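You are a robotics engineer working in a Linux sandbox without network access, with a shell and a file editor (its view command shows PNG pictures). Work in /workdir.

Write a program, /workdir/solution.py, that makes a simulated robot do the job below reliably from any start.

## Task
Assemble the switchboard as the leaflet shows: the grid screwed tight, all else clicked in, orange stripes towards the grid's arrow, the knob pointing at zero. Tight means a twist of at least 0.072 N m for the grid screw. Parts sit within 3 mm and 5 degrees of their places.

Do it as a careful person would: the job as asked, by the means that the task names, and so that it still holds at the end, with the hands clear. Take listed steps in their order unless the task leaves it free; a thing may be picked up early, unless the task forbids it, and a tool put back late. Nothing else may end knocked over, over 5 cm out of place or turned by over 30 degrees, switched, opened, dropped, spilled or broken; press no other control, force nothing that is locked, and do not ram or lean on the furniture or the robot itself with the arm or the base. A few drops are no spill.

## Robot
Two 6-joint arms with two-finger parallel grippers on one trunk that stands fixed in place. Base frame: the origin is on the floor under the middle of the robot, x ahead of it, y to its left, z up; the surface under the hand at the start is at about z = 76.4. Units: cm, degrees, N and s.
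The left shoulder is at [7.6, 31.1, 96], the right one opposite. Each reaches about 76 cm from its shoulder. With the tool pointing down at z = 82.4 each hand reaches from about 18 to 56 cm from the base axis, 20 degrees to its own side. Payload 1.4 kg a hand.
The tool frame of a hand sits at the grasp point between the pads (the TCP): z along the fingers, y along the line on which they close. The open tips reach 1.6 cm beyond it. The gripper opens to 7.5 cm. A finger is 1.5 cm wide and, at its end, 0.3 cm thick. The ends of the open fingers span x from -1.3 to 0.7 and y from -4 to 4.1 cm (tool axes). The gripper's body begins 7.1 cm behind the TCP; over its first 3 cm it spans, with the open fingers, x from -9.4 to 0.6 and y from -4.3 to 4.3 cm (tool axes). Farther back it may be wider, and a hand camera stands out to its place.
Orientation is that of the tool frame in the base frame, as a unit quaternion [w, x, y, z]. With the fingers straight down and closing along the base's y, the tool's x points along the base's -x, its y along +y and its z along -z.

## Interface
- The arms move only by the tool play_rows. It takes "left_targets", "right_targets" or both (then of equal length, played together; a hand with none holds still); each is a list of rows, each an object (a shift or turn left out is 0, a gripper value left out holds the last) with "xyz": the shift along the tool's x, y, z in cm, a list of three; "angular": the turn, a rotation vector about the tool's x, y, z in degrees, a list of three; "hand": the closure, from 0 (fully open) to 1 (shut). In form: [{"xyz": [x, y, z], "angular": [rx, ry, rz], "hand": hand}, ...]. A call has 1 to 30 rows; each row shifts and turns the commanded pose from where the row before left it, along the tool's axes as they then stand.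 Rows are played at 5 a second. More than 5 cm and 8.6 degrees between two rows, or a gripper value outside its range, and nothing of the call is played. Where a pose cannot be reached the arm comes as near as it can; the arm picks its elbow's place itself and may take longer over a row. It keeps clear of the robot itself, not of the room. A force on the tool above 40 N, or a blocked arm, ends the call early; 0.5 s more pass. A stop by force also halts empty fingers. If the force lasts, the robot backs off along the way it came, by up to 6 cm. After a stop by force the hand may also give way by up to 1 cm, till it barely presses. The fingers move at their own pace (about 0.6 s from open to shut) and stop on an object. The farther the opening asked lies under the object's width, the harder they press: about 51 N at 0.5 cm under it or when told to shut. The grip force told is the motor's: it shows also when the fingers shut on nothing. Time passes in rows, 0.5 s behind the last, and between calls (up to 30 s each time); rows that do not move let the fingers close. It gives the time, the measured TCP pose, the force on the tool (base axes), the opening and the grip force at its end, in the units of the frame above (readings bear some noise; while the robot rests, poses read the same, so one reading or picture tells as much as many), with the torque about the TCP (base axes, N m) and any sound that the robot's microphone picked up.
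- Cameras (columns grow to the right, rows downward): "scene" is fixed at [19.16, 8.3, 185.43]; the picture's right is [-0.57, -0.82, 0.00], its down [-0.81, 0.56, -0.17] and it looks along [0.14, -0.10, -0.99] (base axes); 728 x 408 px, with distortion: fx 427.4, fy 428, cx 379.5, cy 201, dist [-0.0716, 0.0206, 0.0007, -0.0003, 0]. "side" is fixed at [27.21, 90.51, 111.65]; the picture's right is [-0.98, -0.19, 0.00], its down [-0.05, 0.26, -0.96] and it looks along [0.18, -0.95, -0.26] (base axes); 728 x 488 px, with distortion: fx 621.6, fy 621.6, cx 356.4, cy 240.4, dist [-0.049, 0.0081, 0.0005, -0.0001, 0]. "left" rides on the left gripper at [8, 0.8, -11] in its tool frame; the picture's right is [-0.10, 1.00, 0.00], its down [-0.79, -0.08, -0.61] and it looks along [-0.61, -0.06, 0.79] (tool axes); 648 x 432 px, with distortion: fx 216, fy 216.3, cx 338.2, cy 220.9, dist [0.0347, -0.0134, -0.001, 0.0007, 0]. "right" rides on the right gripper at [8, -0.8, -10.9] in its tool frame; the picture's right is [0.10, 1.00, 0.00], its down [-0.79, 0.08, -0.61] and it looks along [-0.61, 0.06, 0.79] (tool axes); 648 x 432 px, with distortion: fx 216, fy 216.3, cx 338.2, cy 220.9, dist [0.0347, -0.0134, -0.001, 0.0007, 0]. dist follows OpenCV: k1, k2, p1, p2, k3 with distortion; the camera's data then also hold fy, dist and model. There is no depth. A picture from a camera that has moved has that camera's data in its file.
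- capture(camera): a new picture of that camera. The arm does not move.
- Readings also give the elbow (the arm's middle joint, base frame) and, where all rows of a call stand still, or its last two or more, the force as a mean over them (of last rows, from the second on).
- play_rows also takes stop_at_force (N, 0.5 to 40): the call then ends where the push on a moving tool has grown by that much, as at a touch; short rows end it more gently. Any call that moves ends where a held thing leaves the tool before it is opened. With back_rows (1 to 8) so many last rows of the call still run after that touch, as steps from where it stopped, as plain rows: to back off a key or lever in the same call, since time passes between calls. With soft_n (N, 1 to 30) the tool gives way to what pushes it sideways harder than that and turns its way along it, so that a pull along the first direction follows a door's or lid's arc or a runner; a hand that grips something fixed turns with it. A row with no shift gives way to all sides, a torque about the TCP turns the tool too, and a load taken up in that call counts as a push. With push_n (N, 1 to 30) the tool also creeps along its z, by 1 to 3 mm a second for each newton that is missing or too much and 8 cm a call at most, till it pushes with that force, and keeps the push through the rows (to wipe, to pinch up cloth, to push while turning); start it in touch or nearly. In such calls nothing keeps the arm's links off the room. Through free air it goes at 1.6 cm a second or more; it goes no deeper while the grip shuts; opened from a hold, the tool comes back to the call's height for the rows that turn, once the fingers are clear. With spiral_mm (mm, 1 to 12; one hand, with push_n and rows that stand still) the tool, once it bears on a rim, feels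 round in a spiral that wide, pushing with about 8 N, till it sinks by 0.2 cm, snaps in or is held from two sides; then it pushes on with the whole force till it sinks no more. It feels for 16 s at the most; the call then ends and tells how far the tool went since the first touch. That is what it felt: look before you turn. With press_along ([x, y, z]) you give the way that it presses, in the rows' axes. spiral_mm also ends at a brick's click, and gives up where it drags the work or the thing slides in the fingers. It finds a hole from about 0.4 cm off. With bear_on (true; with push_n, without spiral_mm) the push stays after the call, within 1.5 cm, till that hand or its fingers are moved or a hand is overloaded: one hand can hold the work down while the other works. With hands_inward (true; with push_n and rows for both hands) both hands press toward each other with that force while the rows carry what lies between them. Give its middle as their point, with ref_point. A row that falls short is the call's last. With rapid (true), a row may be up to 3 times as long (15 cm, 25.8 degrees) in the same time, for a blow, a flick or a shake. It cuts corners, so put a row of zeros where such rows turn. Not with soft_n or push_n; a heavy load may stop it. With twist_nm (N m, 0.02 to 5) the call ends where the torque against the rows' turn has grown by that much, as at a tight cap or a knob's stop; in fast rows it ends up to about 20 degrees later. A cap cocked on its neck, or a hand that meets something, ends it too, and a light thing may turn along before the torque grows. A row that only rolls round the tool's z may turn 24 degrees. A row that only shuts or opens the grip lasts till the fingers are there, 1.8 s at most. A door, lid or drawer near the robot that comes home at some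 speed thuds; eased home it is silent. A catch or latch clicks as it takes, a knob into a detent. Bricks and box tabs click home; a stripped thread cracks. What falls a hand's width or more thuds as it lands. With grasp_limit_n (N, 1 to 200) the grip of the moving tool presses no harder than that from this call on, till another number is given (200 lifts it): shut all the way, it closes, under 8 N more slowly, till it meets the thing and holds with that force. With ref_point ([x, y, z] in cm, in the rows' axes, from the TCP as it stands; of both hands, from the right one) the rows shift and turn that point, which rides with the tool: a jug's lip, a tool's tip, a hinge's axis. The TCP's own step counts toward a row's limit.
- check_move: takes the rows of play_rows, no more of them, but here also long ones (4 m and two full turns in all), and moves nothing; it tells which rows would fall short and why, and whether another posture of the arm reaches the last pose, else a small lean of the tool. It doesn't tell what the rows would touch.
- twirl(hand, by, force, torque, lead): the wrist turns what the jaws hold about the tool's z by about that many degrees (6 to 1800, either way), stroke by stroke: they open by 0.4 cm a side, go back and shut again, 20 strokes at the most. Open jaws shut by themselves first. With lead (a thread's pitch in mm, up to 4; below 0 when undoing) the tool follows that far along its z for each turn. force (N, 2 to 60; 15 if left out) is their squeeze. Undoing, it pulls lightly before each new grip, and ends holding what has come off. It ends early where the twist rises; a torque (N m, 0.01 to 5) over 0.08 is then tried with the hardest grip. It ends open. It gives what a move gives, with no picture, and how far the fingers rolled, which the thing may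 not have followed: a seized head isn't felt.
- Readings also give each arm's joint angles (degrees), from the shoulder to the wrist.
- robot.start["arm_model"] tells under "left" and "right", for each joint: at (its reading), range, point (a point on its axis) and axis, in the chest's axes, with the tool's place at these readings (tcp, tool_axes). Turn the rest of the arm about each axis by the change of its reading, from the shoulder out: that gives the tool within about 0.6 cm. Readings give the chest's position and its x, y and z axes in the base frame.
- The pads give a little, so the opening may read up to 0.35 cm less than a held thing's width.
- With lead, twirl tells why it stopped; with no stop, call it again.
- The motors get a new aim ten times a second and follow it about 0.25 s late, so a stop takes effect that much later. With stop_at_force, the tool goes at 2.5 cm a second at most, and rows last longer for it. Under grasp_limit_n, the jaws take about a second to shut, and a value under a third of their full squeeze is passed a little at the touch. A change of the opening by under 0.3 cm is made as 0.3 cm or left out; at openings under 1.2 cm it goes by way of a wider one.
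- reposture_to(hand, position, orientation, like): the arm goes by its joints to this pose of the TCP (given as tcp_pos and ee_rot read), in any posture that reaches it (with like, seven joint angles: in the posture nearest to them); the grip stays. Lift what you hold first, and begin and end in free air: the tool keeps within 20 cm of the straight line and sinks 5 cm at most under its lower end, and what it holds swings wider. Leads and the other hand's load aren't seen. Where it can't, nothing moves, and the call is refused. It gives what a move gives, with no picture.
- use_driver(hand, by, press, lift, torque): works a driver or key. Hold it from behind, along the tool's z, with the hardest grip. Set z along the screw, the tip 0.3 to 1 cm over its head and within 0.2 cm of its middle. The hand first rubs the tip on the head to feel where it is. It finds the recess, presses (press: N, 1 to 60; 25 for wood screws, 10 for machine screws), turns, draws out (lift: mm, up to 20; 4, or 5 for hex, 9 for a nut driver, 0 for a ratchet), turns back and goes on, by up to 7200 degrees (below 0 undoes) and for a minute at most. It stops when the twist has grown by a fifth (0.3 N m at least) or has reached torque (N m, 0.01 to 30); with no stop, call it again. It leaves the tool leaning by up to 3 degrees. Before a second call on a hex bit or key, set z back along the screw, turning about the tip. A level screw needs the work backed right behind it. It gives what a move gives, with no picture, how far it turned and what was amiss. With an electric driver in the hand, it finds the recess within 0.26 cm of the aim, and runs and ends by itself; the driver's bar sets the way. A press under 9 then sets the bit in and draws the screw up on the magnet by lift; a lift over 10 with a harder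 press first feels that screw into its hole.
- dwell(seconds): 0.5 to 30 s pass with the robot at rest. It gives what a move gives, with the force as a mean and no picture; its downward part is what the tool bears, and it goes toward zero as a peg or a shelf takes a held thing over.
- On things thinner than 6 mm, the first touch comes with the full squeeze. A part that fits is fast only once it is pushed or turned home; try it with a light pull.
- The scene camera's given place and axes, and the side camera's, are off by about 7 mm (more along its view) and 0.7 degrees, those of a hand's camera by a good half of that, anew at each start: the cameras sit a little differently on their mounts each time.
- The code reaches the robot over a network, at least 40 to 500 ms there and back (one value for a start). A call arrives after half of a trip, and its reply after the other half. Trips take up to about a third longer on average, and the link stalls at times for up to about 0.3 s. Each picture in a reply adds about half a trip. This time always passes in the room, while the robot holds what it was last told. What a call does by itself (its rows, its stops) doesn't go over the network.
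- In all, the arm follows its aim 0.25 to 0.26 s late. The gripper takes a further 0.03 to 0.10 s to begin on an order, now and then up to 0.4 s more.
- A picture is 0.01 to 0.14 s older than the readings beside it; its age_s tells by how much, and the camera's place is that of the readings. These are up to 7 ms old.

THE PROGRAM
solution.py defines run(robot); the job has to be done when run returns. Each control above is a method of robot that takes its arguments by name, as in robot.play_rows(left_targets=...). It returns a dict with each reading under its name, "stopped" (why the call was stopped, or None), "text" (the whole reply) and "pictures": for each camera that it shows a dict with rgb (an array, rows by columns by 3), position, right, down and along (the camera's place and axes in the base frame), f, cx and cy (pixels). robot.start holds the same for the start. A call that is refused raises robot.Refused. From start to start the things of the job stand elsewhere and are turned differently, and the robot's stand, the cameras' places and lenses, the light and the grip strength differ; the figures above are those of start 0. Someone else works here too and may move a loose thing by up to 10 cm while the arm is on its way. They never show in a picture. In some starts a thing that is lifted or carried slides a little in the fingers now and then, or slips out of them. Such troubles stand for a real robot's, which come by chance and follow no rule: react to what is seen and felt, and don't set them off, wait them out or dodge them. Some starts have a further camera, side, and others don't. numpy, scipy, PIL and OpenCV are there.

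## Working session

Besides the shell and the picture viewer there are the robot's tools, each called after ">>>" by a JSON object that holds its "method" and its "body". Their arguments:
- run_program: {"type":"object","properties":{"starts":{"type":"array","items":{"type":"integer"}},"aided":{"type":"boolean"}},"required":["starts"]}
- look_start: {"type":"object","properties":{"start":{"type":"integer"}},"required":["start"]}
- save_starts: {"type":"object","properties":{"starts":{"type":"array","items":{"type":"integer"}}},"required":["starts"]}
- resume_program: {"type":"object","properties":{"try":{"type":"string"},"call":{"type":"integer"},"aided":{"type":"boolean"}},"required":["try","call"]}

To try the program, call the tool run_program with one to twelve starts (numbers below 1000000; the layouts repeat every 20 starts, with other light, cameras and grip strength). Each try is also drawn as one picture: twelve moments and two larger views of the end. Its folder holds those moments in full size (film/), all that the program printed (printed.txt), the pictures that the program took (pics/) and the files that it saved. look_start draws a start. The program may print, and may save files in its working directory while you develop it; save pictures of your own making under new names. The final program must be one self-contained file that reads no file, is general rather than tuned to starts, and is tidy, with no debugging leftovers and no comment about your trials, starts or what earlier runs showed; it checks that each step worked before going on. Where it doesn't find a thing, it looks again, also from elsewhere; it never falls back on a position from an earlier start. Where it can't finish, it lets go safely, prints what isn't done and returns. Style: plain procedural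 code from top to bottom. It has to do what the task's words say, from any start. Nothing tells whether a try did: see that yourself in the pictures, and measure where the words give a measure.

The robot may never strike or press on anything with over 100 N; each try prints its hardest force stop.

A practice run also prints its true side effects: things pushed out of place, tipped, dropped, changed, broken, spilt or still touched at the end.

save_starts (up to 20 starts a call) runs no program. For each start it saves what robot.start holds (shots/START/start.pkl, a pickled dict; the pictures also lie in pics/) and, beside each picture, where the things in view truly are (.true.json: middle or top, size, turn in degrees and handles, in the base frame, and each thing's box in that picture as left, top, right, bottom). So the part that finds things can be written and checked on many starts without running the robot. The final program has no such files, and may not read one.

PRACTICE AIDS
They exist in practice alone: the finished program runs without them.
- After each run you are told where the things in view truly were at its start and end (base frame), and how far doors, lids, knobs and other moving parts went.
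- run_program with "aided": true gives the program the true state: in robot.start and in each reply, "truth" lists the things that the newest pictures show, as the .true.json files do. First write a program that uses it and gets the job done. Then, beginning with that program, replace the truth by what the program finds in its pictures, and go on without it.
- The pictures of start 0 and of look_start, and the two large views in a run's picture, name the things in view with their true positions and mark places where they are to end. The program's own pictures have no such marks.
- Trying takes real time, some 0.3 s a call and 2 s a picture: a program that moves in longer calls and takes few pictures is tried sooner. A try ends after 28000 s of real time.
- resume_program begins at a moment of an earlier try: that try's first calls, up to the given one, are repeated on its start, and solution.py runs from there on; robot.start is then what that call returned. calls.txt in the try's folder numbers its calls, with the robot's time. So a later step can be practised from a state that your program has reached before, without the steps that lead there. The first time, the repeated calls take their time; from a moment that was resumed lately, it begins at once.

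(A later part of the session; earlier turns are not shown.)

>>> {"method": "run_program", "body": {"starts": [161,163,166,168,169,170,172,175,176,179,186,195], "aided": true}}

```text
start 161: the program ran to its end; ended at 307 s after 178 calls; force stops 0; side effects: none; picture: runs/048_start161/film.png
truly, at the start (base frame, cm): surface box middle [39.5, 7.0, 79.1], turned -90.0 degrees; module grid middle [53.0, 31.5, 78.8], turned -90.0 degrees; grid screw middle [63.3, 3.8, 76.7], turned 156.0 degrees; grid screw middle [58.5, -2.2, 78.1], turned -90.0 degrees; rocker switch module middle [38.0, 22.0, 79.0], turned -90.0 degrees; rocker switch module middle [38.0, 27.8, 79.0], turned -90.0 degrees; rocker switch module middle [38.0, 33.6, 79.0], turned -90.0 degrees; rocker switch module middle [38.0, 39.4, 79.0], turned -90.0 degrees; red indicator module middle [39.6, -28.4, 78.5], turned -123.0 degrees; black fuse module middle [26.7, -20.5, 78.2], turned -180.0 degrees; three-pin module middle [24.6, -12.2, 77.8], turned 7.0 degrees; fan regulator module middle [41.2, -22.0, 79.1], turned -90.0 degrees; regulator knob middle [41.0, -10.5, 78.1], turned -90.0 degrees; face plate middle [53.5, -18.5, 78.7], turned -90.0 degrees; switchboard kit board middle [45.0, 7.0, 77.2], turned -90.0 degrees; cross screwdriver middle [52.5, 6.9, 78.8], turned -90.0 degrees
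truly, at the end (base frame, cm): surface box middle [39.4, 6.7, 79.1], turned -89.0 degrees; module grid middle [39.5, 6.7, 81.1], turned -90.0 degrees; grid screw middle [39.4, 14.5, 81.0], turned -29.0 degrees; grid screw middle [39.5, -1.1, 81.0], turned 58.0 degrees; rocker switch module middle [38.0, 22.0, 79.0], turned -90.0 degrees; rocker switch module middle [38.0, 27.8, 79.0], turned -90.0 degrees; rocker switch module middle [38.0, 33.6, 79.0], turned -90.0 degrees; rocker switch module middle [38.0, 39.4, 79.0], turned -90.0 degrees; red indicator module middle [39.6, -28.4, 78.5], turned -123.0 degrees; black fuse module middle [26.6, -20.5, 78.2], turned -180.0 degrees; three-pin module middle [24.6, -12.2, 77.8], turned 7.0 degrees; fan regulator module middle [41.2, -22.0, 79.1], turned -90.0 degrees; regulator knob middle [41.0, -10.5, 78.1], turned -90.0 degrees; face plate middle [53.5, -18.5, 78.7], turned -90.0 degrees; yellow t-shirt middle [32.6, -57.8, 77.5], its own corners (two of the hem, then the upper outer ends) [[43.6, -55.0, 77.7], [43.5, -62.5, 77.2], [35.6, -64.4, 77.3], [35.6, -51.4, 77.5]], the middle of its top edge [43.8, -57.3, 77.3], 29% lying open; right tool box catch middle [58.8, -57.7, 89.6], turned to 0.0 degrees (shut 0.0, open 100.0)
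truly, parts that move: right tool box catch turns from 0 (shut) to 100 (open) degrees: 0 at the start, 0 to 0 on the way, 0 at the end

start 163: the program ran to its end; ended at 357 s after 181 calls; force stops 0; side effects: none; picture: runs/048_start163/film.png
truly, at the start (base frame, cm): surface box middle [39.5, 2.0, 79.1], turned -90.0 degrees; module grid middle [53.0, 26.5, 78.8], turned -90.0 degrees; grid screw middle [58.5, -2.8, 78.1], turned -90.0 degrees; rocker switch module middle [38.0, 17.0, 79.0], turned -90.0 degrees; rocker switch module middle [38.0, 22.8, 79.0], turned -90.0 degrees; rocker switch module middle [38.0, 28.6, 79.0], turned -90.0 degrees; rocker switch module middle [38.0, 34.4, 79.0], turned -90.0 degrees; red indicator module middle [26.5, -14.4, 78.2], turned 180.0 degrees; black fuse module middle [31.3, -21.6, 78.5], turned 144.0 degrees; three-pin module middle [32.6, -29.6, 78.7], turned -84.0 degrees; fan regulator module middle [39.5, -25.4, 79.1], turned -95.0 degrees; regulator knob middle [39.8, -18.9, 78.1], turned -14.0 degrees; face plate middle [53.5, -23.5, 78.7], turned -90.0 degrees; switchboard kit board middle [45.0, 2.0, 77.2], turned -90.0 degrees; cross screwdriver middle [52.5, 1.9, 78.8], turned -90.0 degrees
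truly, at the end (base frame, cm): surface box middle [39.1, 2.7, 79.1], turned -91.0 degrees; module grid middle [39.1, 2.8, 81.1], turned -91.0 degrees; grid screw middle [39.2, 10.5, 81.0], turned 65.0 degrees; grid screw middle [39.0, -5.1, 81.0], turned 136.0 degrees; rocker switch module middle [38.0, 17.0, 79.0], turned -90.0 degrees; rocker switch module middle [38.0, 22.8, 79.0], turned -90.0 degrees; rocker switch module middle [38.0, 28.6, 79.0], turned -90.0 degrees; rocker switch module middle [38.0, 34.4, 79.0], turned -90.0 degrees; red indicator module middle [26.5, -14.4, 78.2], turned 180.0 degrees; black fuse module middle [31.3, -21.6, 78.5], turned 144.0 degrees; three-pin module middle [32.6, -29.6, 78.7], turned -84.0 degrees; fan regulator module middle [39.5, -25.4, 79.1], turned -95.0 degrees; regulator knob middle [39.8, -18.9, 78.1], turned -14.0 degrees; face plate middle [53.5, -23.5, 78.7], turned -90.0 degrees; yellow t-shirt middle [32.6, -62.8, 77.5], its own corners (two of the hem, then the upper outer ends) [[43.6, -60.0, 77.7], [43.5, -67.5, 77.2], [35.6, -69.4, 77.3], [35.6, -56.4, 77.5]], the middle of its top edge [43.8, -62.3, 77.3], 29% lying open; right tool box catch middle [58.8, -62.7, 89.6], turned to 0.0 degrees (shut 0.0, open 100.0)
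truly, parts that move: right tool box catch turns from 0 (shut) to 100 (open) degrees: 0 at the start, 0 to 0 on the way, 0 at the end

start 166: the program ran to its end; ended at 371 s after 205 calls; force stops 0; side effects: none; picture: runs/048_start166/film.png
truly, at the start (base frame, cm): surface box middle [39.5, 2.0, 79.1], turned -90.0 degrees; module grid middle [53.0, 26.5, 78.8], turned -90.0 degrees; grid screw middle [63.1, -5.7, 77.2], turned -33.0 degrees; rocker switch module middle [38.0, 17.0, 79.0], turned -90.0 degrees; rocker switch module middle [38.0, 22.8, 79.0], turned -90.0 degrees; rocker switch module middle [38.0, 28.6, 79.0], turned -90.0 degrees; rocker switch module middle [38.0, 34.4, 79.0], turned -90.0 degrees; red indicator module middle [26.0, -27.2, 78.1], turned 170.0 degrees; black fuse module middle [24.0, -14.4, 77.6], turned -113.0 degrees; three-pin module middle [33.5, -27.0, 78.7], turned -90.0 degrees; fan regulator module middle [40.3, -29.1, 79.1], turned 69.0 degrees; regulator knob middle [36.6, -12.5, 78.1], turned 26.0 degrees; face plate middle [53.5, -23.5, 78.7], turned -90.0 degrees; switchboard kit board middle [45.0, 2.0, 77.2], turned -90.0 degrees; cross screwdriver middle [52.5, 1.9, 78.8], turned -90.0 degrees
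truly, at the end (base frame, cm): surface box middle [39.3, 1.8, 79.1], turned -90.0 degrees; module grid middle [39.3, 1.9, 81.1], turned -90.0 degrees; grid screw middle [39.3, 9.6, 81.0], turned 10.0 degrees; grid screw middle [39.4, -5.9, 81.0], turned 160.0 degrees; rocker switch module middle [38.0, 17.0, 79.0], turned -90.0 degrees; rocker switch module middle [38.0, 22.8, 79.0], turned -90.0 degrees; rocker switch module middle [38.0, 28.6, 79.0], turned -90.0 degrees; rocker switch module middle [38.0, 34.4, 79.0], turned -90.0 degrees; red indicator module middle [26.0, -27.2, 78.1], turned 170.0 degrees; black fuse module middle [24.0, -14.4, 77.6], turned -113.0 degrees; three-pin module middle [33.5, -27.0, 78.7], turned -90.0 degrees; fan regulator module middle [40.3, -29.1, 79.1], turned 69.0 degrees; regulator knob middle [36.6, -12.5, 78.1], turned 26.0 degrees; face plate middle [53.5, -23.5, 78.7], turned -90.0 degrees; yellow t-shirt middle [32.6, -62.8, 77.5], its own corners (two of the hem, then the upper outer ends) [[43.6, -60.0, 77.7], [43.5, -67.5, 77.2], [35.6, -69.4, 77.3], [35.6, -56.4, 77.5]], the middle of its top edge [43.8, -62.3, 77.3], 29% lying open; right tool box catch middle [58.8, -62.7, 89.6], turned to 0.0 degrees (shut 0.0, open 100.0)
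truly, parts that move: right tool box catch turns from 0 (shut) to 100 (open) degrees: 0 at the start, 0 to 0 on the way, 0 at the end

start 168: the program ran to its end; ended at 394 s after 226 calls; force stops 0; side effects: none; picture: runs/048_start168/film.png
truly, at the start (base frame, cm): surface box middle [39.5, -13.0, 79.1], turned -90.0 degrees; module grid middle [53.0, 11.5, 78.8], turned -90.0 degrees; grid screw middle [63.0, -14.7, 77.2], turned -21.0 degrees; grid screw middle [63.8, -21.9, 77.1], turned 79.0 degrees; rocker switch module middle [38.0, 2.0, 79.0], turned -90.0 degrees; rocker switch module middle [38.0, 7.8, 79.0], turned -90.0 degrees; rocker switch module middle [38.0, 13.6, 79.0], turned -90.0 degrees; rocker switch module middle [38.0, 19.4, 79.0], turned -90.0 degrees; red indicator module middle [34.0, -33.6, 78.5], turned 139.0 degrees; black fuse module middle [34.1, -43.8, 78.5], turned -16.0 degrees; three-pin module middle [25.7, -40.1, 78.3], turned -59.0 degrees; fan regulator module middle [41.2, -42.0, 79.1], turned -90.0 degrees; regulator knob middle [40.1, -32.8, 78.1], turned 34.0 degrees; face plate middle [53.5, -38.5, 78.7], turned -90.0 degrees; switchboard kit board middle [45.0, -13.0, 77.2], turned -90.0 degrees; cross screwdriver middle [52.5, -13.1, 78.8], turned -90.0 degrees
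truly, at the end (base frame, cm): surface box middle [39.2, -12.5, 79.1], turned -90.0 degrees; module grid middle [39.2, -12.6, 81.1], turned -90.0 degrees; grid screw middle [39.2, -20.3, 81.0], turned 149.0 degrees; grid screw middle [39.6, -4.6, 81.1], turned 83.0 degrees; rocker switch module middle [38.0, 2.0, 79.0], turned -90.0 degrees; rocker switch module middle [38.0, 7.8, 79.0], turned -90.0 degrees; rocker switch module middle [38.0, 13.6, 79.0], turned -90.0 degrees; rocker switch module middle [38.0, 19.4, 79.0], turned -90.0 degrees; red indicator module middle [34.1, -33.7, 78.5], turned 148.0 degrees; black fuse module middle [34.1, -43.8, 78.5], turned -16.0 degrees; three-pin module middle [25.7, -40.1, 78.3], turned -59.0 degrees; fan regulator module middle [41.2, -42.0, 79.1], turned -90.0 degrees; regulator knob middle [40.1, -32.8, 78.1], turned 34.0 degrees; face plate middle [53.5, -38.5, 78.7], turned -90.0 degrees; switchboard kit board middle [45.0, -13.0, 77.2], turned -90.0 degrees; cross screwdriver middle [52.5, -13.0, 78.8], turned -89.0 degrees

start 169: the program ran to its end; ended at 352 s after 202 calls; force stops 0; side effects: none; picture: runs/048_start169/film.png
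truly, at the start (base frame, cm): surface box middle [44.5, 2.0, 79.1], turned -90.0 degrees; module grid middle [58.0, 26.5, 78.8], turned -90.0 degrees; grid screw middle [67.3, -4.6, 77.2], turned -45.0 degrees; grid screw middle [63.5, -7.2, 78.1], turned -90.0 degrees; rocker switch module middle [43.0, 17.0, 79.0], turned -90.0 degrees; rocker switch module middle [43.0, 22.8, 79.0], turned -90.0 degrees; rocker switch module middle [43.0, 28.6, 79.0], turned -90.0 degrees; rocker switch module middle [43.0, 34.4, 79.0], turned -90.0 degrees; red indicator module middle [37.1, -23.6, 78.5], turned 84.0 degrees; black fuse module middle [31.2, -29.7, 78.2], turned -180.0 degrees; three-pin module middle [30.0, -20.2, 77.8], turned -80.0 degrees; fan regulator module middle [45.6, -24.6, 79.1], turned 81.0 degrees; regulator knob middle [39.8, -13.9, 78.1], turned -154.0 degrees; face plate middle [58.5, -23.5, 78.7], turned -90.0 degrees; switchboard kit board middle [50.0, 2.0, 77.2], turned -90.0 degrees; cross screwdriver middle [57.5, 1.9, 78.8], turned -90.0 degrees
truly, at the end (base frame, cm): surface box middle [45.4, 2.1, 79.1], turned -90.0 degrees; module grid middle [45.5, 2.1, 81.1], turned -90.0 degrees; grid screw middle [45.3, 9.9, 81.0], turned -124.0 degrees; grid screw middle [45.4, -5.7, 81.0], turned -90.0 degrees; rocker switch module middle [43.0, 17.0, 79.0], turned -90.0 degrees; rocker switch module middle [43.0, 22.8, 79.0], turned -90.0 degrees; rocker switch module middle [43.0, 28.6, 79.0], turned -90.0 degrees; rocker switch module middle [43.0, 34.4, 79.0], turned -90.0 degrees; red indicator module middle [37.1, -23.6, 78.5], turned 84.0 degrees; black fuse module middle [31.2, -29.7, 78.2], turned -180.0 degrees; three-pin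 module middle [30.0, -20.2, 77.8], turned -80.0 degrees; fan regulator module middle [45.6, -24.6, 79.1], turned 81.0 degrees; regulator knob middle [39.8, -13.9, 78.1], turned -154.0 degrees; face plate middle [58.5, -23.5, 78.7], turned -90.0 degrees; yellow t-shirt middle [37.6, -62.8, 77.5], its own corners (two of the hem, then the upper outer ends) [[48.6, -60.0, 77.7], [48.5, -67.5, 77.2], [40.6, -69.4, 77.3], [40.6, -56.4, 77.5]], the middle of its top edge [48.8, -62.3, 77.3], 29% lying open

start 170: the program ran to its end; ended at 455 s after 242 calls; force stops 0; side effects: none; picture: runs/048_start170/film.png
truly, at the start (base frame, cm): surface box middle [39.5, -13.0, 79.1], turned -90.0 degrees; module grid middle [53.0, 11.5, 78.8], turned -90.0 degrees; grid screw middle [63.7, -19.5, 77.1], turned -1.0 degrees; rocker switch module middle [38.0, 2.0, 79.0], turned -90.0 degrees; rocker switch module middle [38.0, 7.8, 79.0], turned -90.0 degrees; rocker switch module middle [38.0, 13.6, 79.0], turned -90.0 degrees; rocker switch module middle [38.0, 19.4, 79.0], turned -90.0 degrees; red indicator module middle [29.8, -26.9, 78.5], turned 171.0 degrees; black fuse module middle [29.5, -35.1, 78.5], turned -56.0 degrees; three-pin module middle [32.6, -43.9, 78.7], turned -104.0 degrees; fan regulator module middle [41.2, -45.8, 79.1], turned -74.0 degrees; regulator knob middle [41.0, -30.5, 78.1], turned -90.0 degrees; face plate middle [53.5, -38.5, 78.7], turned -90.0 degrees; switchboard kit board middle [45.0, -13.0, 77.2], turned -90.0 degrees; cross screwdriver middle [52.5, -13.0, 78.8], turned -90.0 degrees
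truly, at the end (base frame, cm): surface box middle [39.7, -12.8, 79.1], turned -93.0 degrees; module grid middle [39.6, -12.8, 81.1], turned -93.0 degrees; grid screw middle [40.3, -5.2, 81.0], turned -39.0 degrees; grid screw middle [39.3, -20.5, 81.0], turned -58.0 degrees; rocker switch module middle [37.8, 2.0, 79.0], turned -90.0 degrees; rocker switch module middle [30.9, 9.3, 79.0], turned -96.0 degrees; rocker switch module middle [37.8, 13.6, 79.0], turned -90.0 degrees; rocker switch module middle [37.9, 19.4, 79.0], turned -90.0 degrees; red indicator module middle [29.5, -26.8, 78.5], turned 171.0 degrees; black fuse module middle [29.0, -35.0, 78.5], turned -56.0 degrees; three-pin module middle [32.1, -43.8, 78.7], turned -105.0 degrees; fan regulator module middle [40.7, -45.8, 79.1], turned -75.0 degrees; regulator knob middle [40.6, -30.5, 78.1], turned -90.0 degrees; face plate middle [53.4, -38.8, 78.7], turned -93.0 degrees; switchboard kit board middle [44.7, -13.0, 77.2], turned -90.0 degrees; cross screwdriver middle [52.2, -13.1, 78.8], turned -90.0 degrees

start 172: the program ran to its end; ended at 324 s after 191 calls; force stops 0; side effects: none; picture: runs/048_start172/film.png
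truly, at the start (base frame, cm): surface box middle [39.8, -4.6, 79.1], turned -90.0 degrees; module grid middle [53.3, 19.9, 78.8], turned -90.0 degrees; grid screw middle [61.5, -6.1, 77.7], turned 161.0 degrees; grid screw middle [58.8, -13.8, 78.1], turned -90.0 degrees; rocker switch module middle [38.3, 10.4, 79.0], turned -90.0 degrees; rocker switch module middle [38.3, 16.2, 79.0], turned -90.0 degrees; rocker switch module middle [38.3, 22.0, 79.0], turned -90.0 degrees; rocker switch module middle [38.4, 27.8, 79.0], turned -90.0 degrees; red indicator module middle [24.8, -25.5, 77.6], turned 77.0 degrees; black fuse module middle [24.3, -38.8, 77.6], turned -152.0 degrees; three-pin module middle [33.6, -35.7, 78.7], turned 40.0 degrees; fan regulator module middle [36.0, -25.7, 79.1], turned 134.0 degrees; regulator knob middle [42.5, -24.7, 78.1], turned 25.0 degrees; face plate middle [53.7, -30.1, 78.7], turned -90.0 degrees; switchboard kit board middle [45.3, -4.6, 77.2], turned -90.0 degrees; cross screwdriver middle [52.8, -4.7, 78.8], turned -90.0 degrees
truly, at the end (base frame, cm): surface box middle [40.1, -4.4, 79.1], turned -90.0 degrees; module grid middle [40.1, -4.4, 81.1], turned -90.0 degrees; grid screw middle [40.3, 3.3, 81.0], turned 94.0 degrees; grid screw middle [40.1, -12.2, 81.0], turned -110.0 degrees; rocker switch module middle [38.3, 10.4, 79.0], turned -90.0 degrees; rocker switch module middle [38.3, 16.2, 79.0], turned -90.0 degrees; rocker switch module middle [38.3, 22.0, 79.0], turned -90.0 degrees; rocker switch module middle [38.4, 27.8, 79.0], turned -90.0 degrees; red indicator module middle [24.8, -25.5, 77.6], turned 77.0 degrees; black fuse module middle [24.3, -38.8, 77.6], turned -152.0 degrees; three-pin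 module middle [33.6, -35.7, 78.7], turned 40.0 degrees; fan regulator module middle [36.0, -25.7, 79.1], turned 134.0 degrees; regulator knob middle [42.5, -24.7, 78.1], turned 25.0 degrees; face plate middle [53.7, -30.1, 78.7], turned -90.0 degrees; yellow t-shirt middle [32.6, -72.8, 77.5], its own corners (two of the hem, then the upper outer ends) [[43.6, -70.0, 77.7], [43.5, -77.5, 77.2], [35.6, -79.4, 77.3], [35.5, -66.4, 77.5]], the middle of its top edge [43.8, -72.3, 77.3], 29% lying open; switchboard kit board middle [45.3, -4.6, 77.2], turned -90.0 degrees

start 175: the program ran to its end; ended at 437 s after 242 calls; force stops 0; side effects: none; picture: runs/048_start175/film.png
truly, at the start (base frame, cm): surface box middle [49.5, -13.0, 79.1], turned -90.0 degrees; module grid middle [63.0, 11.5, 78.8], turned -90.0 degrees; grid screw middle [71.7, -17.4, 77.6], turned 55.0 degrees; grid screw middle [67.9, -26.5, 77.6], turned -89.0 degrees; rocker switch module middle [48.0, 2.0, 79.0], turned -90.0 degrees; rocker switch module middle [48.0, 7.8, 79.0], turned -90.0 degrees; rocker switch module middle [48.0, 13.6, 79.0], turned -90.0 degrees; rocker switch module middle [48.0, 19.4, 79.0], turned -90.0 degrees; red indicator module middle [38.7, -43.7, 78.5], turned 179.0 degrees; black fuse module middle [49.9, -37.2, 78.5], turned 76.0 degrees; three-pin module middle [34.8, -33.0, 77.8], turned 2.0 degrees; fan regulator module middle [50.6, -45.1, 79.1], turned 78.0 degrees; regulator knob middle [51.2, -28.4, 78.1], turned -115.0 degrees; face plate middle [63.5, -38.5, 78.7], turned -90.0 degrees; switchboard kit board middle [55.0, -13.0, 77.2], turned -90.0 degrees
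truly, at the end (base frame, cm): surface box middle [49.8, -12.6, 79.1], turned -92.0 degrees; module grid middle [49.8, -12.5, 81.1], turned -92.0 degrees; grid screw middle [50.1, -4.8, 81.0], turned 61.0 degrees; grid screw middle [49.5, -20.4, 81.0], turned -72.0 degrees; rocker switch module middle [48.0, 2.0, 79.0], turned -90.0 degrees; rocker switch module middle [48.0, 7.8, 79.0], turned -90.0 degrees; rocker switch module middle [48.0, 13.6, 79.0], turned -90.0 degrees; rocker switch module middle [48.0, 19.4, 79.0], turned -90.0 degrees; red indicator module middle [38.7, -43.7, 78.5], turned 179.0 degrees; black fuse module middle [49.9, -37.2, 78.5], turned 76.0 degrees; three-pin module middle [34.8, -33.0, 77.8], turned 2.0 degrees; fan regulator module middle [50.6, -45.1, 79.1], turned 78.0 degrees; regulator knob middle [51.2, -28.4, 78.1], turned -115.0 degrees; face plate middle [63.5, -38.5, 78.7], turned -90.0 degrees; switchboard kit board middle [55.0, -13.0, 77.2], turned -90.0 degrees

start 176: the program ran to its end; ended at 396 s after 208 calls; force stops 0; side effects: none; picture: runs/048_start176/film.png
truly, at the start (base frame, cm): surface box middle [33.0, -11.7, 79.1], turned -87.0 degrees; module grid middle [45.1, 13.5, 78.8], turned -87.0 degrees; grid screw middle [55.8, -21.6, 77.6], turned 64.0 degrees; grid screw middle [52.2, -24.1, 77.6], turned -132.0 degrees; rocker switch module middle [30.6, 3.1, 79.0], turned -87.0 degrees; rocker switch module middle [30.3, 8.9, 79.0], turned -87.0 degrees; rocker switch module middle [30.0, 14.7, 79.0], turned -87.0 degrees; rocker switch module middle [29.7, 20.5, 79.0], turned -87.0 degrees; red indicator module middle [20.7, -32.5, 78.1], turned -158.0 degrees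; black fuse module middle [31.1, -28.0, 78.5], turned -1.0 degrees; three-pin module middle [24.1, -42.8, 78.7], turned 54.0 degrees; fan regulator module middle [36.3, -40.6, 79.1], turned -87.0 degrees; regulator knob middle [35.0, -33.8, 78.1], turned 3.0 degrees; face plate middle [48.4, -36.4, 78.7], turned -87.0 degrees; switchboard kit board middle [38.5, -11.4, 77.2], turned -87.0 degrees; cross screwdriver middle [46.0, -11.1, 78.8], turned -86.0 degrees
truly, at the end (base frame, cm): surface box middle [33.1, -11.7, 79.1], turned -86.0 degrees; module grid middle [33.1, -11.6, 81.1], turned -86.0 degrees; grid screw middle [32.6, -3.9, 81.0], turned -108.0 degrees; grid screw middle [33.6, -19.5, 81.0], turned -164.0 degrees; rocker switch module middle [30.6, 3.1, 79.0], turned -87.0 degrees; rocker switch module middle [30.3, 8.9, 79.0], turned -87.0 degrees; rocker switch module middle [30.0, 14.7, 79.0], turned -87.0 degrees; rocker switch module middle [29.7, 20.5, 79.0], turned -87.0 degrees; red indicator module middle [20.7, -32.5, 78.1], turned -158.0 degrees; black fuse module middle [31.1, -28.0, 78.5], turned -1.0 degrees; three-pin module middle [24.1, -42.8, 78.7], turned 54.0 degrees; fan regulator module middle [36.3, -40.6, 79.1], turned -87.0 degrees; regulator knob middle [35.0, -33.8, 78.1], turned 3.0 degrees; face plate middle [48.4, -36.4, 78.7], turned -87.0 degrees; switchboard kit board middle [38.5, -11.4, 77.2], turned -87.0 degrees; cross screwdriver middle [46.0, -11.1, 78.8], turned -86.0 degrees

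start 179: the program ran to its end; ended at 330 s after 193 calls; force stops 0; side effects: none; picture: runs/048_start179/film.png
truly, at the start (base frame, cm): surface box middle [33.2, 7.7, 79.1], turned -88.0 degrees; module grid middle [46.0, 32.6, 78.8], turned -88.0 degrees; grid screw middle [56.4, 3.6, 77.2], turned 74.0 degrees; grid screw middle [57.7, -1.9, 76.7], turned -49.0 degrees; rocker switch module middle [31.3, 22.7, 79.0], turned -88.0 degrees; rocker switch module middle [31.1, 28.5, 79.0], turned -88.0 degrees; rocker switch module middle [31.0, 34.3, 79.0], turned -88.0 degrees; rocker switch module middle [30.8, 40.1, 79.0], turned -88.0 degrees; red indicator module middle [19.1, -22.4, 77.9], turned 172.0 degrees; black fuse module middle [34.8, -18.4, 78.5], turned 40.0 degrees; three-pin module middle [30.8, -28.3, 78.7], turned -16.0 degrees; fan regulator module middle [34.6, -10.4, 79.1], turned 24.0 degrees; regulator knob middle [26.5, -6.5, 78.1], turned 44.0 degrees; face plate middle [47.9, -17.4, 78.7], turned -88.0 degrees; switchboard kit board middle [38.7, 7.9, 77.2], turned -88.0 degrees; cross screwdriver middle [46.2, 8.0, 78.8], turned -88.0 degrees
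truly, at the end (base frame, cm): surface box middle [34.0, 7.5, 79.1], turned -88.0 degrees; module grid middle [33.9, 7.4, 81.1], turned -88.0 degrees; grid screw middle [33.9, 15.1, 81.0], turned 47.0 degrees; grid screw middle [34.2, -0.3, 81.0], turned 135.0 degrees; rocker switch module middle [31.3, 22.7, 79.0], turned -88.0 degrees; rocker switch module middle [31.1, 28.5, 79.0], turned -88.0 degrees; rocker switch module middle [31.0, 34.3, 79.0], turned -88.0 degrees; rocker switch module middle [30.8, 40.1, 79.0], turned -88.0 degrees; red indicator module middle [19.1, -22.4, 77.9], turned 172.0 degrees; black fuse module middle [34.8, -18.4, 78.5], turned 40.0 degrees; three-pin module middle [30.8, -28.3, 78.7], turned -16.0 degrees; fan regulator module middle [34.6, -10.4, 79.1], turned 24.0 degrees; regulator knob middle [26.5, -6.5, 78.1], turned 44.0 degrees; face plate middle [47.9, -17.4, 78.7], turned -88.0 degrees; yellow t-shirt middle [27.6, -57.8, 77.5], its own corners (two of the hem, then the upper outer ends) [[38.6, -55.0, 77.7], [38.5, -62.5, 77.2], [30.6, -64.4, 77.3], [30.6, -51.4, 77.5]], the middle of its top edge [38.8, -57.3, 77.3], 29% lying open; right tool box catch middle [53.8, -57.7, 89.6], turned to 0.0 degrees (shut 0.0, open 100.0)
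truly, parts that move: right tool box catch turns from 0 (shut) to 100 (open) degrees: 0 at the start, 0 to 0 on the way, 0 at the end

start 186: the program ran to its end; ended at 486 s after 249 calls; force stops 1, the hardest at 40 N; side effects: none; picture: runs/048_start186/film.png
truly, at the start (base frame, cm): surface box middle [39.5, 2.0, 79.1], turned -90.0 degrees; module grid middle [53.0, 26.5, 78.8], turned -90.0 degrees; grid screw middle [62.8, -2.3, 76.7], turned -117.0 degrees; grid screw middle [63.1, -5.7, 77.2], turned -33.0 degrees; rocker switch module middle [38.0, 17.0, 79.0], turned -90.0 degrees; rocker switch module middle [38.0, 22.8, 79.0], turned -90.0 degrees; rocker switch module middle [38.0, 28.6, 79.0], turned -90.0 degrees; rocker switch module middle [38.0, 34.4, 79.0], turned -90.0 degrees; red indicator module middle [26.0, -27.2, 78.1], turned 170.0 degrees; black fuse module middle [24.0, -14.4, 77.6], turned -113.0 degrees; three-pin module middle [33.5, -27.0, 78.7], turned -90.0 degrees; fan regulator module middle [40.3, -29.1, 79.1], turned 69.0 degrees; regulator knob middle [36.6, -12.5, 78.1], turned 26.0 degrees; face plate middle [53.5, -23.5, 78.7], turned -90.0 degrees; switchboard kit board middle [45.0, 2.0, 77.2], turned -90.0 degrees; cross screwdriver middle [52.5, 1.9, 78.8], turned -90.0 degrees
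truly, at the end (base frame, cm): surface box middle [39.1, 1.5, 79.1], turned -90.0 degrees; module grid middle [39.0, 1.5, 81.1], turned -90.0 degrees; grid screw middle [39.1, -6.3, 81.0], turned -156.0 degrees; grid screw middle [39.1, 9.3, 81.0], turned -26.0 degrees; rocker switch module middle [38.0, 17.0, 79.0], turned -90.0 degrees; rocker switch module middle [38.2, 22.8, 79.0], turned -87.0 degrees; rocker switch module middle [38.0, 28.6, 79.0], turned -90.0 degrees; rocker switch module middle [38.0, 34.4, 79.0], turned -90.0 degrees; red indicator module middle [26.0, -27.2, 78.1], turned 170.0 degrees; black fuse module middle [24.0, -14.4, 77.6], turned -113.0 degrees; three-pin module middle [33.5, -27.0, 78.7], turned -90.0 degrees; fan regulator module middle [40.3, -29.1, 79.1], turned 69.0 degrees; regulator knob middle [37.0, -12.3, 78.1], turned 27.0 degrees; face plate middle [53.5, -23.5, 78.7], turned -90.0 degrees; yellow t-shirt middle [32.6, -62.8, 77.5], its own corners (two of the hem, then the upper outer ends) [[43.6, -60.0, 77.7], [43.5, -67.5, 77.2], [35.6, -69.4, 77.3], [35.6, -56.4, 77.5]], the middle of its top edge [43.8, -62.3, 77.3], 29% lying open; right tool box catch middle [58.8, -62.7, 89.6], turned to 0.0 degrees (shut 0.0, open 100.0)
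truly, parts that move: right tool box catch turns from 0 (shut) to 100 (open) degrees: 0 at the start, 0 to 0 on the way, 0 at the end

start 195: the program ran to its end; ended at 442 s after 190 calls; force stops 0; side effects: none; picture: runs/048_start195/film.png
truly, at the start (base frame, cm): surface box middle [49.5, -13.0, 79.1], turned -90.0 degrees; module grid middle [63.0, 11.5, 78.8], turned -90.0 degrees; grid screw middle [71.7, -17.4, 77.6], turned 55.0 degrees; grid screw middle [67.9, -26.5, 77.6], turned -89.0 degrees; rocker switch module middle [48.0, 2.0, 79.0], turned -90.0 degrees; rocker switch module middle [48.0, 7.8, 79.0], turned -90.0 degrees; rocker switch module middle [48.0, 13.6, 79.0], turned -90.0 degrees; rocker switch module middle [48.0, 19.4, 79.0], turned -90.0 degrees; red indicator module middle [38.7, -43.7, 78.5], turned 179.0 degrees; black fuse module middle [49.9, -37.2, 78.5], turned 76.0 degrees; three-pin module middle [34.8, -33.0, 77.8], turned 2.0 degrees; fan regulator module middle [50.6, -45.1, 79.1], turned 78.0 degrees; regulator knob middle [51.2, -28.4, 78.1], turned -115.0 degrees; face plate middle [63.5, -38.5, 78.7], turned -90.0 degrees; yellow t-shirt middle [42.6, -77.8, 77.5], its own corners (two of the hem, then the upper outer ends) [[53.6, -75.0, 77.7], [53.5, -82.5, 77.2], [45.6, -84.4, 77.3], [45.5, -71.4, 77.5]], the middle of its top edge [53.8, -77.3, 77.3], 29% lying open
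truly, at the end (base frame, cm): surface box middle [50.0, -13.0, 79.1], turned -92.0 degrees; module grid middle [50.1, -13.1, 81.1], turned -92.0 degrees; grid screw middle [73.0, -18.3, 76.7], turned 150.0 degrees; grid screw middle [50.2, -5.2, 81.0], turned 173.0 degrees; rocker switch module middle [48.0, 2.0, 79.0], turned -90.0 degrees; rocker switch module middle [48.0, 7.8, 79.0], turned -90.0 degrees; rocker switch module middle [48.0, 13.6, 79.0], turned -90.0 degrees; rocker switch module middle [48.0, 19.4, 79.0], turned -90.0 degrees; red indicator module middle [38.8, -43.7, 78.5], turned 179.0 degrees; black fuse module middle [50.0, -37.2, 78.5], turned 76.0 degrees; three-pin module middle [34.8, -33.0, 77.8], turned 2.0 degrees; fan regulator module middle [50.7, -45.1, 79.1], turned 78.0 degrees; regulator knob middle [51.2, -28.4, 78.1], turned -115.0 degrees; face plate middle [63.6, -38.5, 78.7], turned -90.0 degrees; switchboard kit board middle [55.0, -12.9, 77.2], turned -90.0 degrees
```

```bash
cd /workdir; for d in runs/048_*; do echo $d $(grep -E "ST (pressed|stood|risen)|take False|NONE|FIT \w+ -> False|Error|left the tool" $d/log.txt | sed -E 's/^ *[0-9]+ c[0-9]+ +//; s/ +/ /g; s/ST //; s/said.*left the tool/LEFT/; s/take False w ([0-9.]+).*/MISS \1/' | tr '\n' '|') $(tail -1 $d/log.txt | cut -c1-6); done
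```

```text
runs/048_start161 pressed [0. 0. 0.5] 0|stood [0. 0. 0.6] 5|risen [-0.1 0. 0.5] 0|pressed [-0.04 -0. 0.5 ] 0|stood [-0.04 -0. 0.5 ] 0|risen [-0.04 -0. 0.5 ] 0| 307
runs/048_start163 pressed [0.04 0. 0.5 ] 0|stood [0.04 0. 0.5 ] 0|risen [0.04 0. 0.5 ] 0|pressed [0. 0.1 0.6] 5|stood [0. 0.1 0.8] 12|risen [ 0.04 -0. 0.5 ] 0| 357
runs/048_start166 pressed [0. 0. 0.5] 0|stood [ 0. -0.1 0.6] 7|risen [0.1 0. 0.5] 0|pressed [-0.1 0. 0.5] 1|stood [-0.1 0.1 0.6] 7|risen [0.1 0.1 0.5] 0| 371
runs/048_start168 MISS 1.7|pressed [ 0. -0. 0.6] 1|stood [0. 0.2 1. ] 8|risen [0.74 0.09 0.7 ] 74|pressed [ 0.1 -0.1 0.6] 6|stood [ 0.1 -0.1 0.7] 6|risen [ 0. -0. 0.5] 0| 394
runs/048_start169 pressed [0.2 0. 0.5] 8|stood [0. 0. 0.5] 0|risen [ 0.1 -0. 0.5] 0|pressed [ 0. -0. 0.5] 0|stood [ 0. -0. 0.5] 0|risen [ 0. -0. 0.5] 0| 352
runs/048_start170 plan NONE|plan NONE|plan NONE|pressed [ 0.1 -0.1 0.5] 8|stood [-0.03 -0.1 0.6 ] 3|risen [0.06 0. 0.5 ] 0|MISS 1.71|pressed [-0.13 0.09 0.5 ] 7|stood [-0.13 0.09 0.6 ] 7|risen [0. 0.09 0.5 ] 0| 454
runs/048_start172 pressed [0. 0. 0.5] 1|stood [0.1 0. 0.6] 7|risen [0. 0. 0.5] 0|pressed [0. 0. 0.5] 0|stood [0. 0. 0.5] 0|risen [0. 0. 0.5] 0| 324
runs/048_start175 plan NONE|plan NONE|plan NONE|plan NONE|plan NONE|plan NONE|pressed [0.06 0. 0.5 ] 7|stood [0.06 0. 0.7 ] 7|risen [ 0.07 -0.1 0.5 ] 0|pressed [-0.06 -0. 0.5 ] 0|stood [-0.07 0.1 0.7 ] 8|risen [-0.03 -0.01 0.5 ] 0| 437
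runs/048_start176 pressed [0.02 0.21 0.5 ] 9|stood [0.01 0.01 0.6 ] 3|risen [-0.1 -0.08 0.5 ] 0|pressed [ 0.15 -0.13 0.5 ] 10|stood [ 0.05 -0.02 0.7 ] 7|risen [-0.05 -0.02 0.5 ] 0| 396
runs/048_start179 pressed [0.14 0.1 0.6 ] 6|stood [0.14 0.3 1. ] 3|risen [-0.07 -0.2 0.5 ] 43|pressed [ 0.03 -0.01 0.5 ] 0|stood [ 0.03 -0.01 0.5 ] 1|risen [-0.07 -0. 0.5 ] 0| 330
runs/048_start186 pressed [-0.1 -0.2 0.5] 7|stood [-0.1 0. 0.5] 0|risen [-0.1 0. 0.5] 0|plan NONE|plan NONE|plan NONE|pressed [ 0. -0.3 0.7] 7|stood [ 0. -0.3 1. ] 1|risen [0. 0. 0.5] 0| 486
runs/048_start195 MISS 2.4|MISS 2.4|pressed [0.2 0. 0.7] 12|stood [0.06 0. 0.7 ] 7|risen [-0.07 0. 0.5 ] 0|plan NONE|plan NONE|plan NONE|plan NONE|plan NONE|plan NONE|MISS 2.4|plan NONE|plan NONE|plan NONE|plan NONE|plan NONE|plan NONE|plan NONE|plan NONE|plan NONE|FIT screw -> False cpu 119| 442
```

```bash
cd /workdir; for d in runs/048_*; do grep -E "plan .*HOME|ST (pressed|stood|risen)|press 4" $d/log.txt | grep -A12 "w0.8" | sed -E 's/^ *[0-9]+ c[0-9]+ +//; s/ +/ /g; s/plan.*hold/\nhold/; s/w0.8.*lean/L/; s/away.*//; s/press 4 lev.*drift/d/; s/bend [0-9.]+ //; s/ST //' | tr '\n' '|' | sed "s/|hold/\n${d: -3} hold/g"; done | cut -c1-230 | grep -v "L 0"
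```

```text
161 hold 32 L 8 |d 0.19 F 3 h 0.82|d 0.14 F 4 h 0.09|pressed [0. 0. 0.5] 0|d 0.01 F 5 h 0.16|stood [0. 0. 0.6] 5|risen [-0.1 0. 0.5] 0|
161 hold 24 L 6 |d 0.18 F 3 h 0.76|d 0.05 F 4 h -0.05|pressed [-0.04 -0. 0.5 ] 0|d 0.07 F 4 h -0.04|stood [-0.04 -0. 0.5 ] 0|risen [-0.04 -0. 0.5 ] 0|
163 hold 24 L 6 |d 0.21 F 3 h 0.67|d 0.10 F 3 h -0.06|pressed [0.04 0. 0.5 ] 0|d 0.02 F 4 h -0.09|stood [0.04 0. 0.5 ] 0|risen [0.04 0. 0.5 ] 0|
163 hold 32 L 8 |d 0.18 F 2 h 0.45|d 0.23 F 4 h 0.22|pressed [0. 0.1 0.6] 5|d 0.02 F 4 h 0.29|stood [0. 0.1 0.8] 12|risen [ 0.04 -0. 0.5 ] 0|
166 hold 32 L 8 |d 0.17 F 3 h 0.94|d 0.12 F 3 h -0.04|pressed [0. 0. 0.5] 0|d 0.02 F 4 h 0.11|stood [ 0. -0.1 0.6] 7|risen [0.1 0. 0.5] 0|
166 hold 28 L 8 |d 0.14 F 2 h 0.58|d 0.08 F 3 h 0.03|pressed [-0.1 0. 0.5] 1|d 0.06 F 5 h 0.17|stood [-0.1 0.1 0.6] 7|risen [0.1 0.1 0.5] 0|
168 hold 40 L 8 |
168 hold 36 L 8 |d 0.23 F 2 h 0.54|d 0.20 F 4 h 0.25|pressed [ 0. -0. 0.6] 1|d 0.00 F 5 h 0.62|stood [0. 0.2 1. ] 8|risen [0.74 0.09 0.7 ] 74|
168 hold 36 L 8 |d 0.25 F 3 h 0.50|d 0.16 F 3 h 0.14|pressed [ 0.1 -0.1 0.6] 6|d 0.00 F 4 h 0.27|stood [ 0.1 -0.1 0.7] 6|risen [ 0. -0. 0.5] 0|
169 hold 28 L 8 |d 0.12 F 3 h 0.85|d 0.24 F 3 h 0.01|pressed [0.2 0. 0.5] 8|d 0.09 F 4 h -0.10|stood [0. 0. 0.5] 0|risen [ 0.1 -0. 0.5] 0|
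170 hold 28 L 8 |d 0.23 F 2 h 0.53|d 0.26 F 3 h 0.17|pressed [ 0.1 -0.1 0.5] 8|d 0.03 F 4 h 0.26|stood [-0.03 -0.1 0.6 ] 3|risen [0.06 0. 0.5 ] 0|
170 hold 32 L 8 |d 0.22 F 3 h 0.69|d 0.14 F 3 h 0.08|pressed [-0.13 0.09 0.5 ] 7|d 0.06 F 5 h 0.12|stood [-0.13 0.09 0.6 ] 7|risen [0. 0.09 0.5 ] 0|
172 hold 28 L 8 |d 0.20 F 2 h 0.55|d 0.14 F 3 h 0.06|pressed [0. 0. 0.5] 1|d 0.00 F 5 h 0.22|stood [0.1 0. 0.6] 7|risen [0. 0. 0.5] 0|
175 hold 28 L 8 |d 0.21 F 2 h 0.42|d 0.09 F 4 h 0.07|pressed [0.06 0. 0.5 ] 7|d 0.00 F 5 h 0.20|stood [0.06 0. 0.7 ] 7|risen [ 0.07 -0.1 0.5 ] 0|
175 hold 28 L 8 |d 0.23 F 3 h 0.43|d 0.01 F 3 h -0.08|pressed [-0.06 -0. 0.5 ] 0|d 0.00 F 4 h 0.16|stood [-0.07 0.1 0.7 ] 8|risen [-0.03 -0.01 0.5 ] 0|
176 hold 32 L 8 |d 0.21 F 2 h 0.76|d 0.24 F 4 h 0.09|pressed [0.02 0.21 0.5 ] 9|d 0.00 F 5 h 0.15|stood [0.01 0.01 0.6 ] 3|risen [-0.1 -0.08 0.5 ] 0|
176 hold 32 L 8 |d 0.16 F 2 h 0.54|d 0.29 F 3 h -0.16|pressed [ 0.15 -0.13 0.5 ] 10|d 0.02 F 4 h 0.01|stood [ 0.05 -0.02 0.7 ] 7|risen [-0.05 -0.02 0.5 ] 0|
179 hold 36 L 8 |d 0.27 F 3 h 0.59|d 0.16 F 4 h 0.17|pressed [0.14 0.1 0.6 ] 6|d 0.00 F 5 h 0.56|stood [0.14 0.3 1. ] 3|risen [-0.07 -0.2 0.5 ] 43|
179 hold 36 L 8 |d 0.28 F 3 h 0.63|d 0.24 F 3 h 0.03|pressed [ 0.03 -0.01 0.5 ] 0|d 0.04 F 4 h 0.06|stood [ 0.03 -0.01 0.5 ] 1|risen [-0.07 -0. 0.5 ] 0|
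186 hold 32 L 8 |d 0.22 F 3 h 0.73|d 0.24 F 3 h 0.04|pressed [-0.1 -0.2 0.5] 7|d 0.06 F 4 h 0.11|stood [-0.1 0. 0.5] 0|risen [-0.1 0. 0.5] 0|
186 hold 32 L 8 |d 0.16 F 2 h 0.49|d 0.16 F 4 h 0.34|pressed [ 0. -0.3 0.7] 7|d 0.01 F 5 h 0.61|stood [ 0. -0.3 1. ] 1|risen [0. 0. 0.5] 0|
195 hold 32 L 8 |d 0.09 F 2 h 0.65|d 0.07 F 4 h 0.85|d 0.19 F 4 h 0.35|pressed [0.2 0. 0.7] 12|d 0.09 F 4 h 0.23|stood [0.06 0. 0.7 ] 7|risen [-0.07 0. 0.5 ] 0|
```

```bash
cd /workdir; grep -vE " \. p[0-9]+ [lr] *$|afresh" runs/048_start195/log.txt | sed -n '/FIT screw/,$p' | grep -vE "ST |press|felt|line_up|put_home|stood" | cut -c1-190 | head -60; grep -E "plan|take |inspect" runs/048_start175/log.txt | cut -c1-190 | head -24
```

```text
  197 c84   FIT screw
  205 c88     inspect True screw[68.1, -25.8, 77.6] yaw 39 tilt 75  TRUE d[-0.09 -0.21  0.02] yaw 1 tilt 78
  205 c88     plan right stage cost 7.1 tilt 41 hold 116 w0.8 open 2.4 pad [0.4  1.22] lean 0 away [0.  0.  3.5] rest [32.66  0.72 76.57] 78
  212 c90       refit 0.62 cov 161 [ 0.02  0.12 -0.02 -0.08  0.05  2.16]
  214 c92       refit 0.55 cov 115 [ 0.05  0.02 -0.04  0.01 -0.07  2.49]
  224 c98     take False w 2.4 g 0.0 moved [ 0.07  0.14 -0.06 -0.07 -0.03  4.66]  TRUE d[-0.67  1.5   0.18] yaw 53 tilt 77
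  231 c102    inspect True screw[67.6, -24.0, 77.6] yaw 138 tilt 77  TRUE d[-0.04 -0.23  0.19] yaw 53 tilt 77
  231 c102    plan right stage cost 10.4 tilt 45 hold 32 w0.8 open 2.4 pad [0.52 1.42] lean 8 away [0.  0.  3.5] rest [42.36  3.   77.46] 78
  243 c105      refit 0.70 cov 146 [ 0.16 -0.23  0.14  0.03  0.01  1.15]
  245 c107      refit 0.67 cov 145 [ 0.04 -0.01 -0.    0.44  0.47  1.99]
  261 c114    take False w 2.4 g 0.0 moved [ 0.2  -0.25  0.14  0.48  0.48  3.14]  TRUE d[-0.26  0.54 -0.04] yaw 144 tilt 78
  268 c118    inspect True screw[67.7, -23.6, 77.6] yaw -179 tilt 76  TRUE d[-0.13 -0.08  0.04] yaw 144 tilt 78
  268 c118    plan right HOME cost 3.3 tilt 44 hold 32 w0.8 open 2.4 pad [0.33 1.42] lean 8 away [0.  0.  3.5]
  277 c120      refit 0.68 cov 98 [ 0.05 -0.11  0.06  0.06 -0.28  0.  ]
  280 c122      refit 0.85 cov 92 [-0.05 -0.   -0.02 -0.05 -0.18 -0.  ]
  288 c127    take True w 0.77 g 55.8 slip [0.03 0.   0.03 0.   0.09 0.  ]  TRUE d[-0.16 -0.06 -0.1 ] yaw 135 tilt 77
  293 c129        refit 0.80 cov 83 [ 0.02 -0.02  0.05  0.    0.    0.  ]
  303 c136        refit 0.77 cov 95 [ 0.04 -0.04  0.07  0.    0.    0.  ]
  305 c138        refit 0.77 cov 89 [-0.    0.01  0.06  0.    0.    0.  ]
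  326 c151  FIT screw -> True cpu 70
  326 c151  == state 151screw
  326 c151  FIT screw
  335 c155    inspect True screw[73.5, -16.3, 76.7] yaw -49 tilt 79  TRUE d[-2.02  0.22  0.99] yaw 147 tilt 78
  335 c155        plan NONE
  335 c155      plan NONE
  335 c155    plan NONE
  352 c159    inspect True screw[73.0, -16.3, 77.1] yaw 152 tilt 95  TRUE d[-1.53  0.27  0.62] yaw 147 tilt 78
  352 c159        plan NONE
  352 c159      plan NONE
  352 c159    plan NONE
  366 c163    inspect True screw[72.9, -16.9, 77.2] yaw -163 tilt 39  TRUE d[-1.44  0.78  0.45] yaw 147 tilt 78
  366 c163    plan right HOME cost 4.1 tilt 46 hold 8 w0.8 open 2.4 pad [0.52 1.42] lean 0 away [-2.37 -0.88  2.42]
  372 c165      refit 0.00 cov 0 [-0.  0. -0.  0.  0.  0.]
  374 c167      . p57 r  ALL OFF
  376 c169      . p58 r  ALL OFF
  376 c169      refit 0.00 cov 0 [0. 0. 0. 0. 0. 0.]
  385 c175    take False w 2.4 g 0.1 moved [ 0.  0.  0.  0. -0. -0.]  TRUE d[-0.1  -0.07 -0.45] yaw -118 tilt 78
  390 c179    inspect True screw[74.2, -17.5, 76.7] yaw 33 tilt 78  TRUE d[-1.36  0.58  0.05] yaw -118 tilt 78
  390 c179        plan NONE
  390 c179      plan NONE
  390 c179    plan NONE
  407 c183    inspect True screw[74.1, -17.3, 76.8] yaw 39 tilt 78  TRUE d[-1.27  0.33  0.01] yaw -118 tilt 78
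  407 c183        plan NONE
  407 c183      plan NONE
  407 c183    plan NONE
  423 c187    inspect True screw[74.3, -17.2, 76.7] yaw 41 tilt 79  TRUE d[-1.46  0.25  0.02] yaw -118 tilt 78
  423 c187        plan NONE
  423 c187      plan NONE
  423 c187    plan NONE
  423 c187  FIT screw -> False cpu 119
  436 c189  RESULT None
  436 c189  AUDIT plate [ 14.48 -25.01  -3.1 ] yaw 2.0 tilt 0 knob [  5.64 -11.45  -5.05] yaw -23.0 tilt 0 screw [-0.07  0.    0.5 ] yaw 0 tilt 0 scr? rocker [-6.42 17.52 -2.2 ] yaw 2.0 tilt
The switchboard is assembled.
  442 c190  END cpu 120 pics 65
  140 c61     inspect True grid[63.0, 12.0, 78.8] yaw 0 tilt 0  TRUE d[ 0.1  -0.1  -0.01] yaw 0 tilt 0
  140 c61     plan left HOME cost 10.0 tilt 36 hold 36 w2.8 open 4.4 pad [0.1  1.08] lean 0 away [0.  0.  3.5]
  160 c72     take True w 2.7 g 56.1 slip [ 0.02 -0.01 -0.07  0.05 -0.05 -0.03]  TRUE d[ 0.04 -0.01 -0.03] yaw 0 tilt 1
  211 c109    inspect True screw[72.3, -16.6, 76.9] yaw 117 tilt 99  TRUE d[-0.45 -0.17  0.77] yaw 146 tilt 78
  211 c109        plan NONE
  211 c109      plan NONE
  211 c109    plan NONE
  223 c113    inspect True screw[72.3, -16.9, 76.8] yaw -73 tilt 78  TRUE d[-0.48 -0.08  0.88] yaw 145 tilt 78
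  223 c113        plan NONE
  223 c113      plan NONE
  223 c113    plan NONE
  233 c117    inspect True screw[72.0, -16.8, 77.6] yaw -69 tilt 79  TRUE d[-0.15 -0.03  0.07] yaw 145 tilt 78
  233 c117      plan right stage cost 13.2 tilt 49 hold 128 w0.8 open 2.4 pad [0.33 1.42] lean 0 away [0.  0.  3.5] rest [42.21  4.05 77.47] 78
  233 c117    plan right stage cost 13.2 tilt 49 hold 128 w0.8 open 2.4 pad [0.33 1.42] lean 0 away [0.  0.  3.5] rest [42.21  4.05 77.47] 78
  254 c128    take True w 1.53 g 56.1 slip [ 0.04  0.    0.07  0.   -0.28  0.  ]  TRUE d[ 0.32  0.34 -0.03] yaw 146 tilt 78
  268 c138    inspect True screw[41.5, 4.6, 77.5] yaw 48 tilt 80  TRUE d[-0.13 -0.17  0.19] yaw -118 tilt 78
  268 c138    plan left stage cost 5.9 tilt 0 hold 80 w0.8 open 2.4 pad [0.15 1.35] lean 0 away [0.  0.  3.5] rest [42.09 11.09 77.47] 78
  296 c152    take True w 0.78 g 55.9 slip [-0.07  0.    0.04 -0.   -0.18  0.  ]  TRUE d[0.18 0.09 0.11] yaw -116 tilt 78
  312 c162    inspect True screw[41.7, 10.4, 77.5] yaw -126 tilt 77  TRUE d[-0.25 -0.1   0.18] yaw 65 tilt 78
  312 c162    plan right HOME cost 2.7 tilt 49 hold 28 w0.8 open 2.4 pad [0.33 1.42] lean 8 away [0.  0.  3.5]
  330 c171    take True w 0.78 g 56.6 slip [-0.06  0.   -0.03  0.    0.15 -0.  ]  TRUE d[ 0.02 -0.3  -0.06] yaw 67 tilt 78
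  358 c194    inspect True screw[68.3, -25.8, 77.6] yaw 40 tilt 77  TRUE d[-0.13 -0.4   0.02] yaw 1 tilt 78
  358 c194    plan right stage cost 7.6 tilt 43 hold 120 w0.8 open 2.4 pad [0.52 1.42] lean 0 away [0.  0.  3.5] rest [42.2   1.03 77.47] 78
  375 c204    take True w 0.66 g 50.7 slip [ 0.04  0.   -0.01  0.    0.31  0.  ]  TRUE d[-0.4  -0.41  0.28] yaw 8 tilt 79
```

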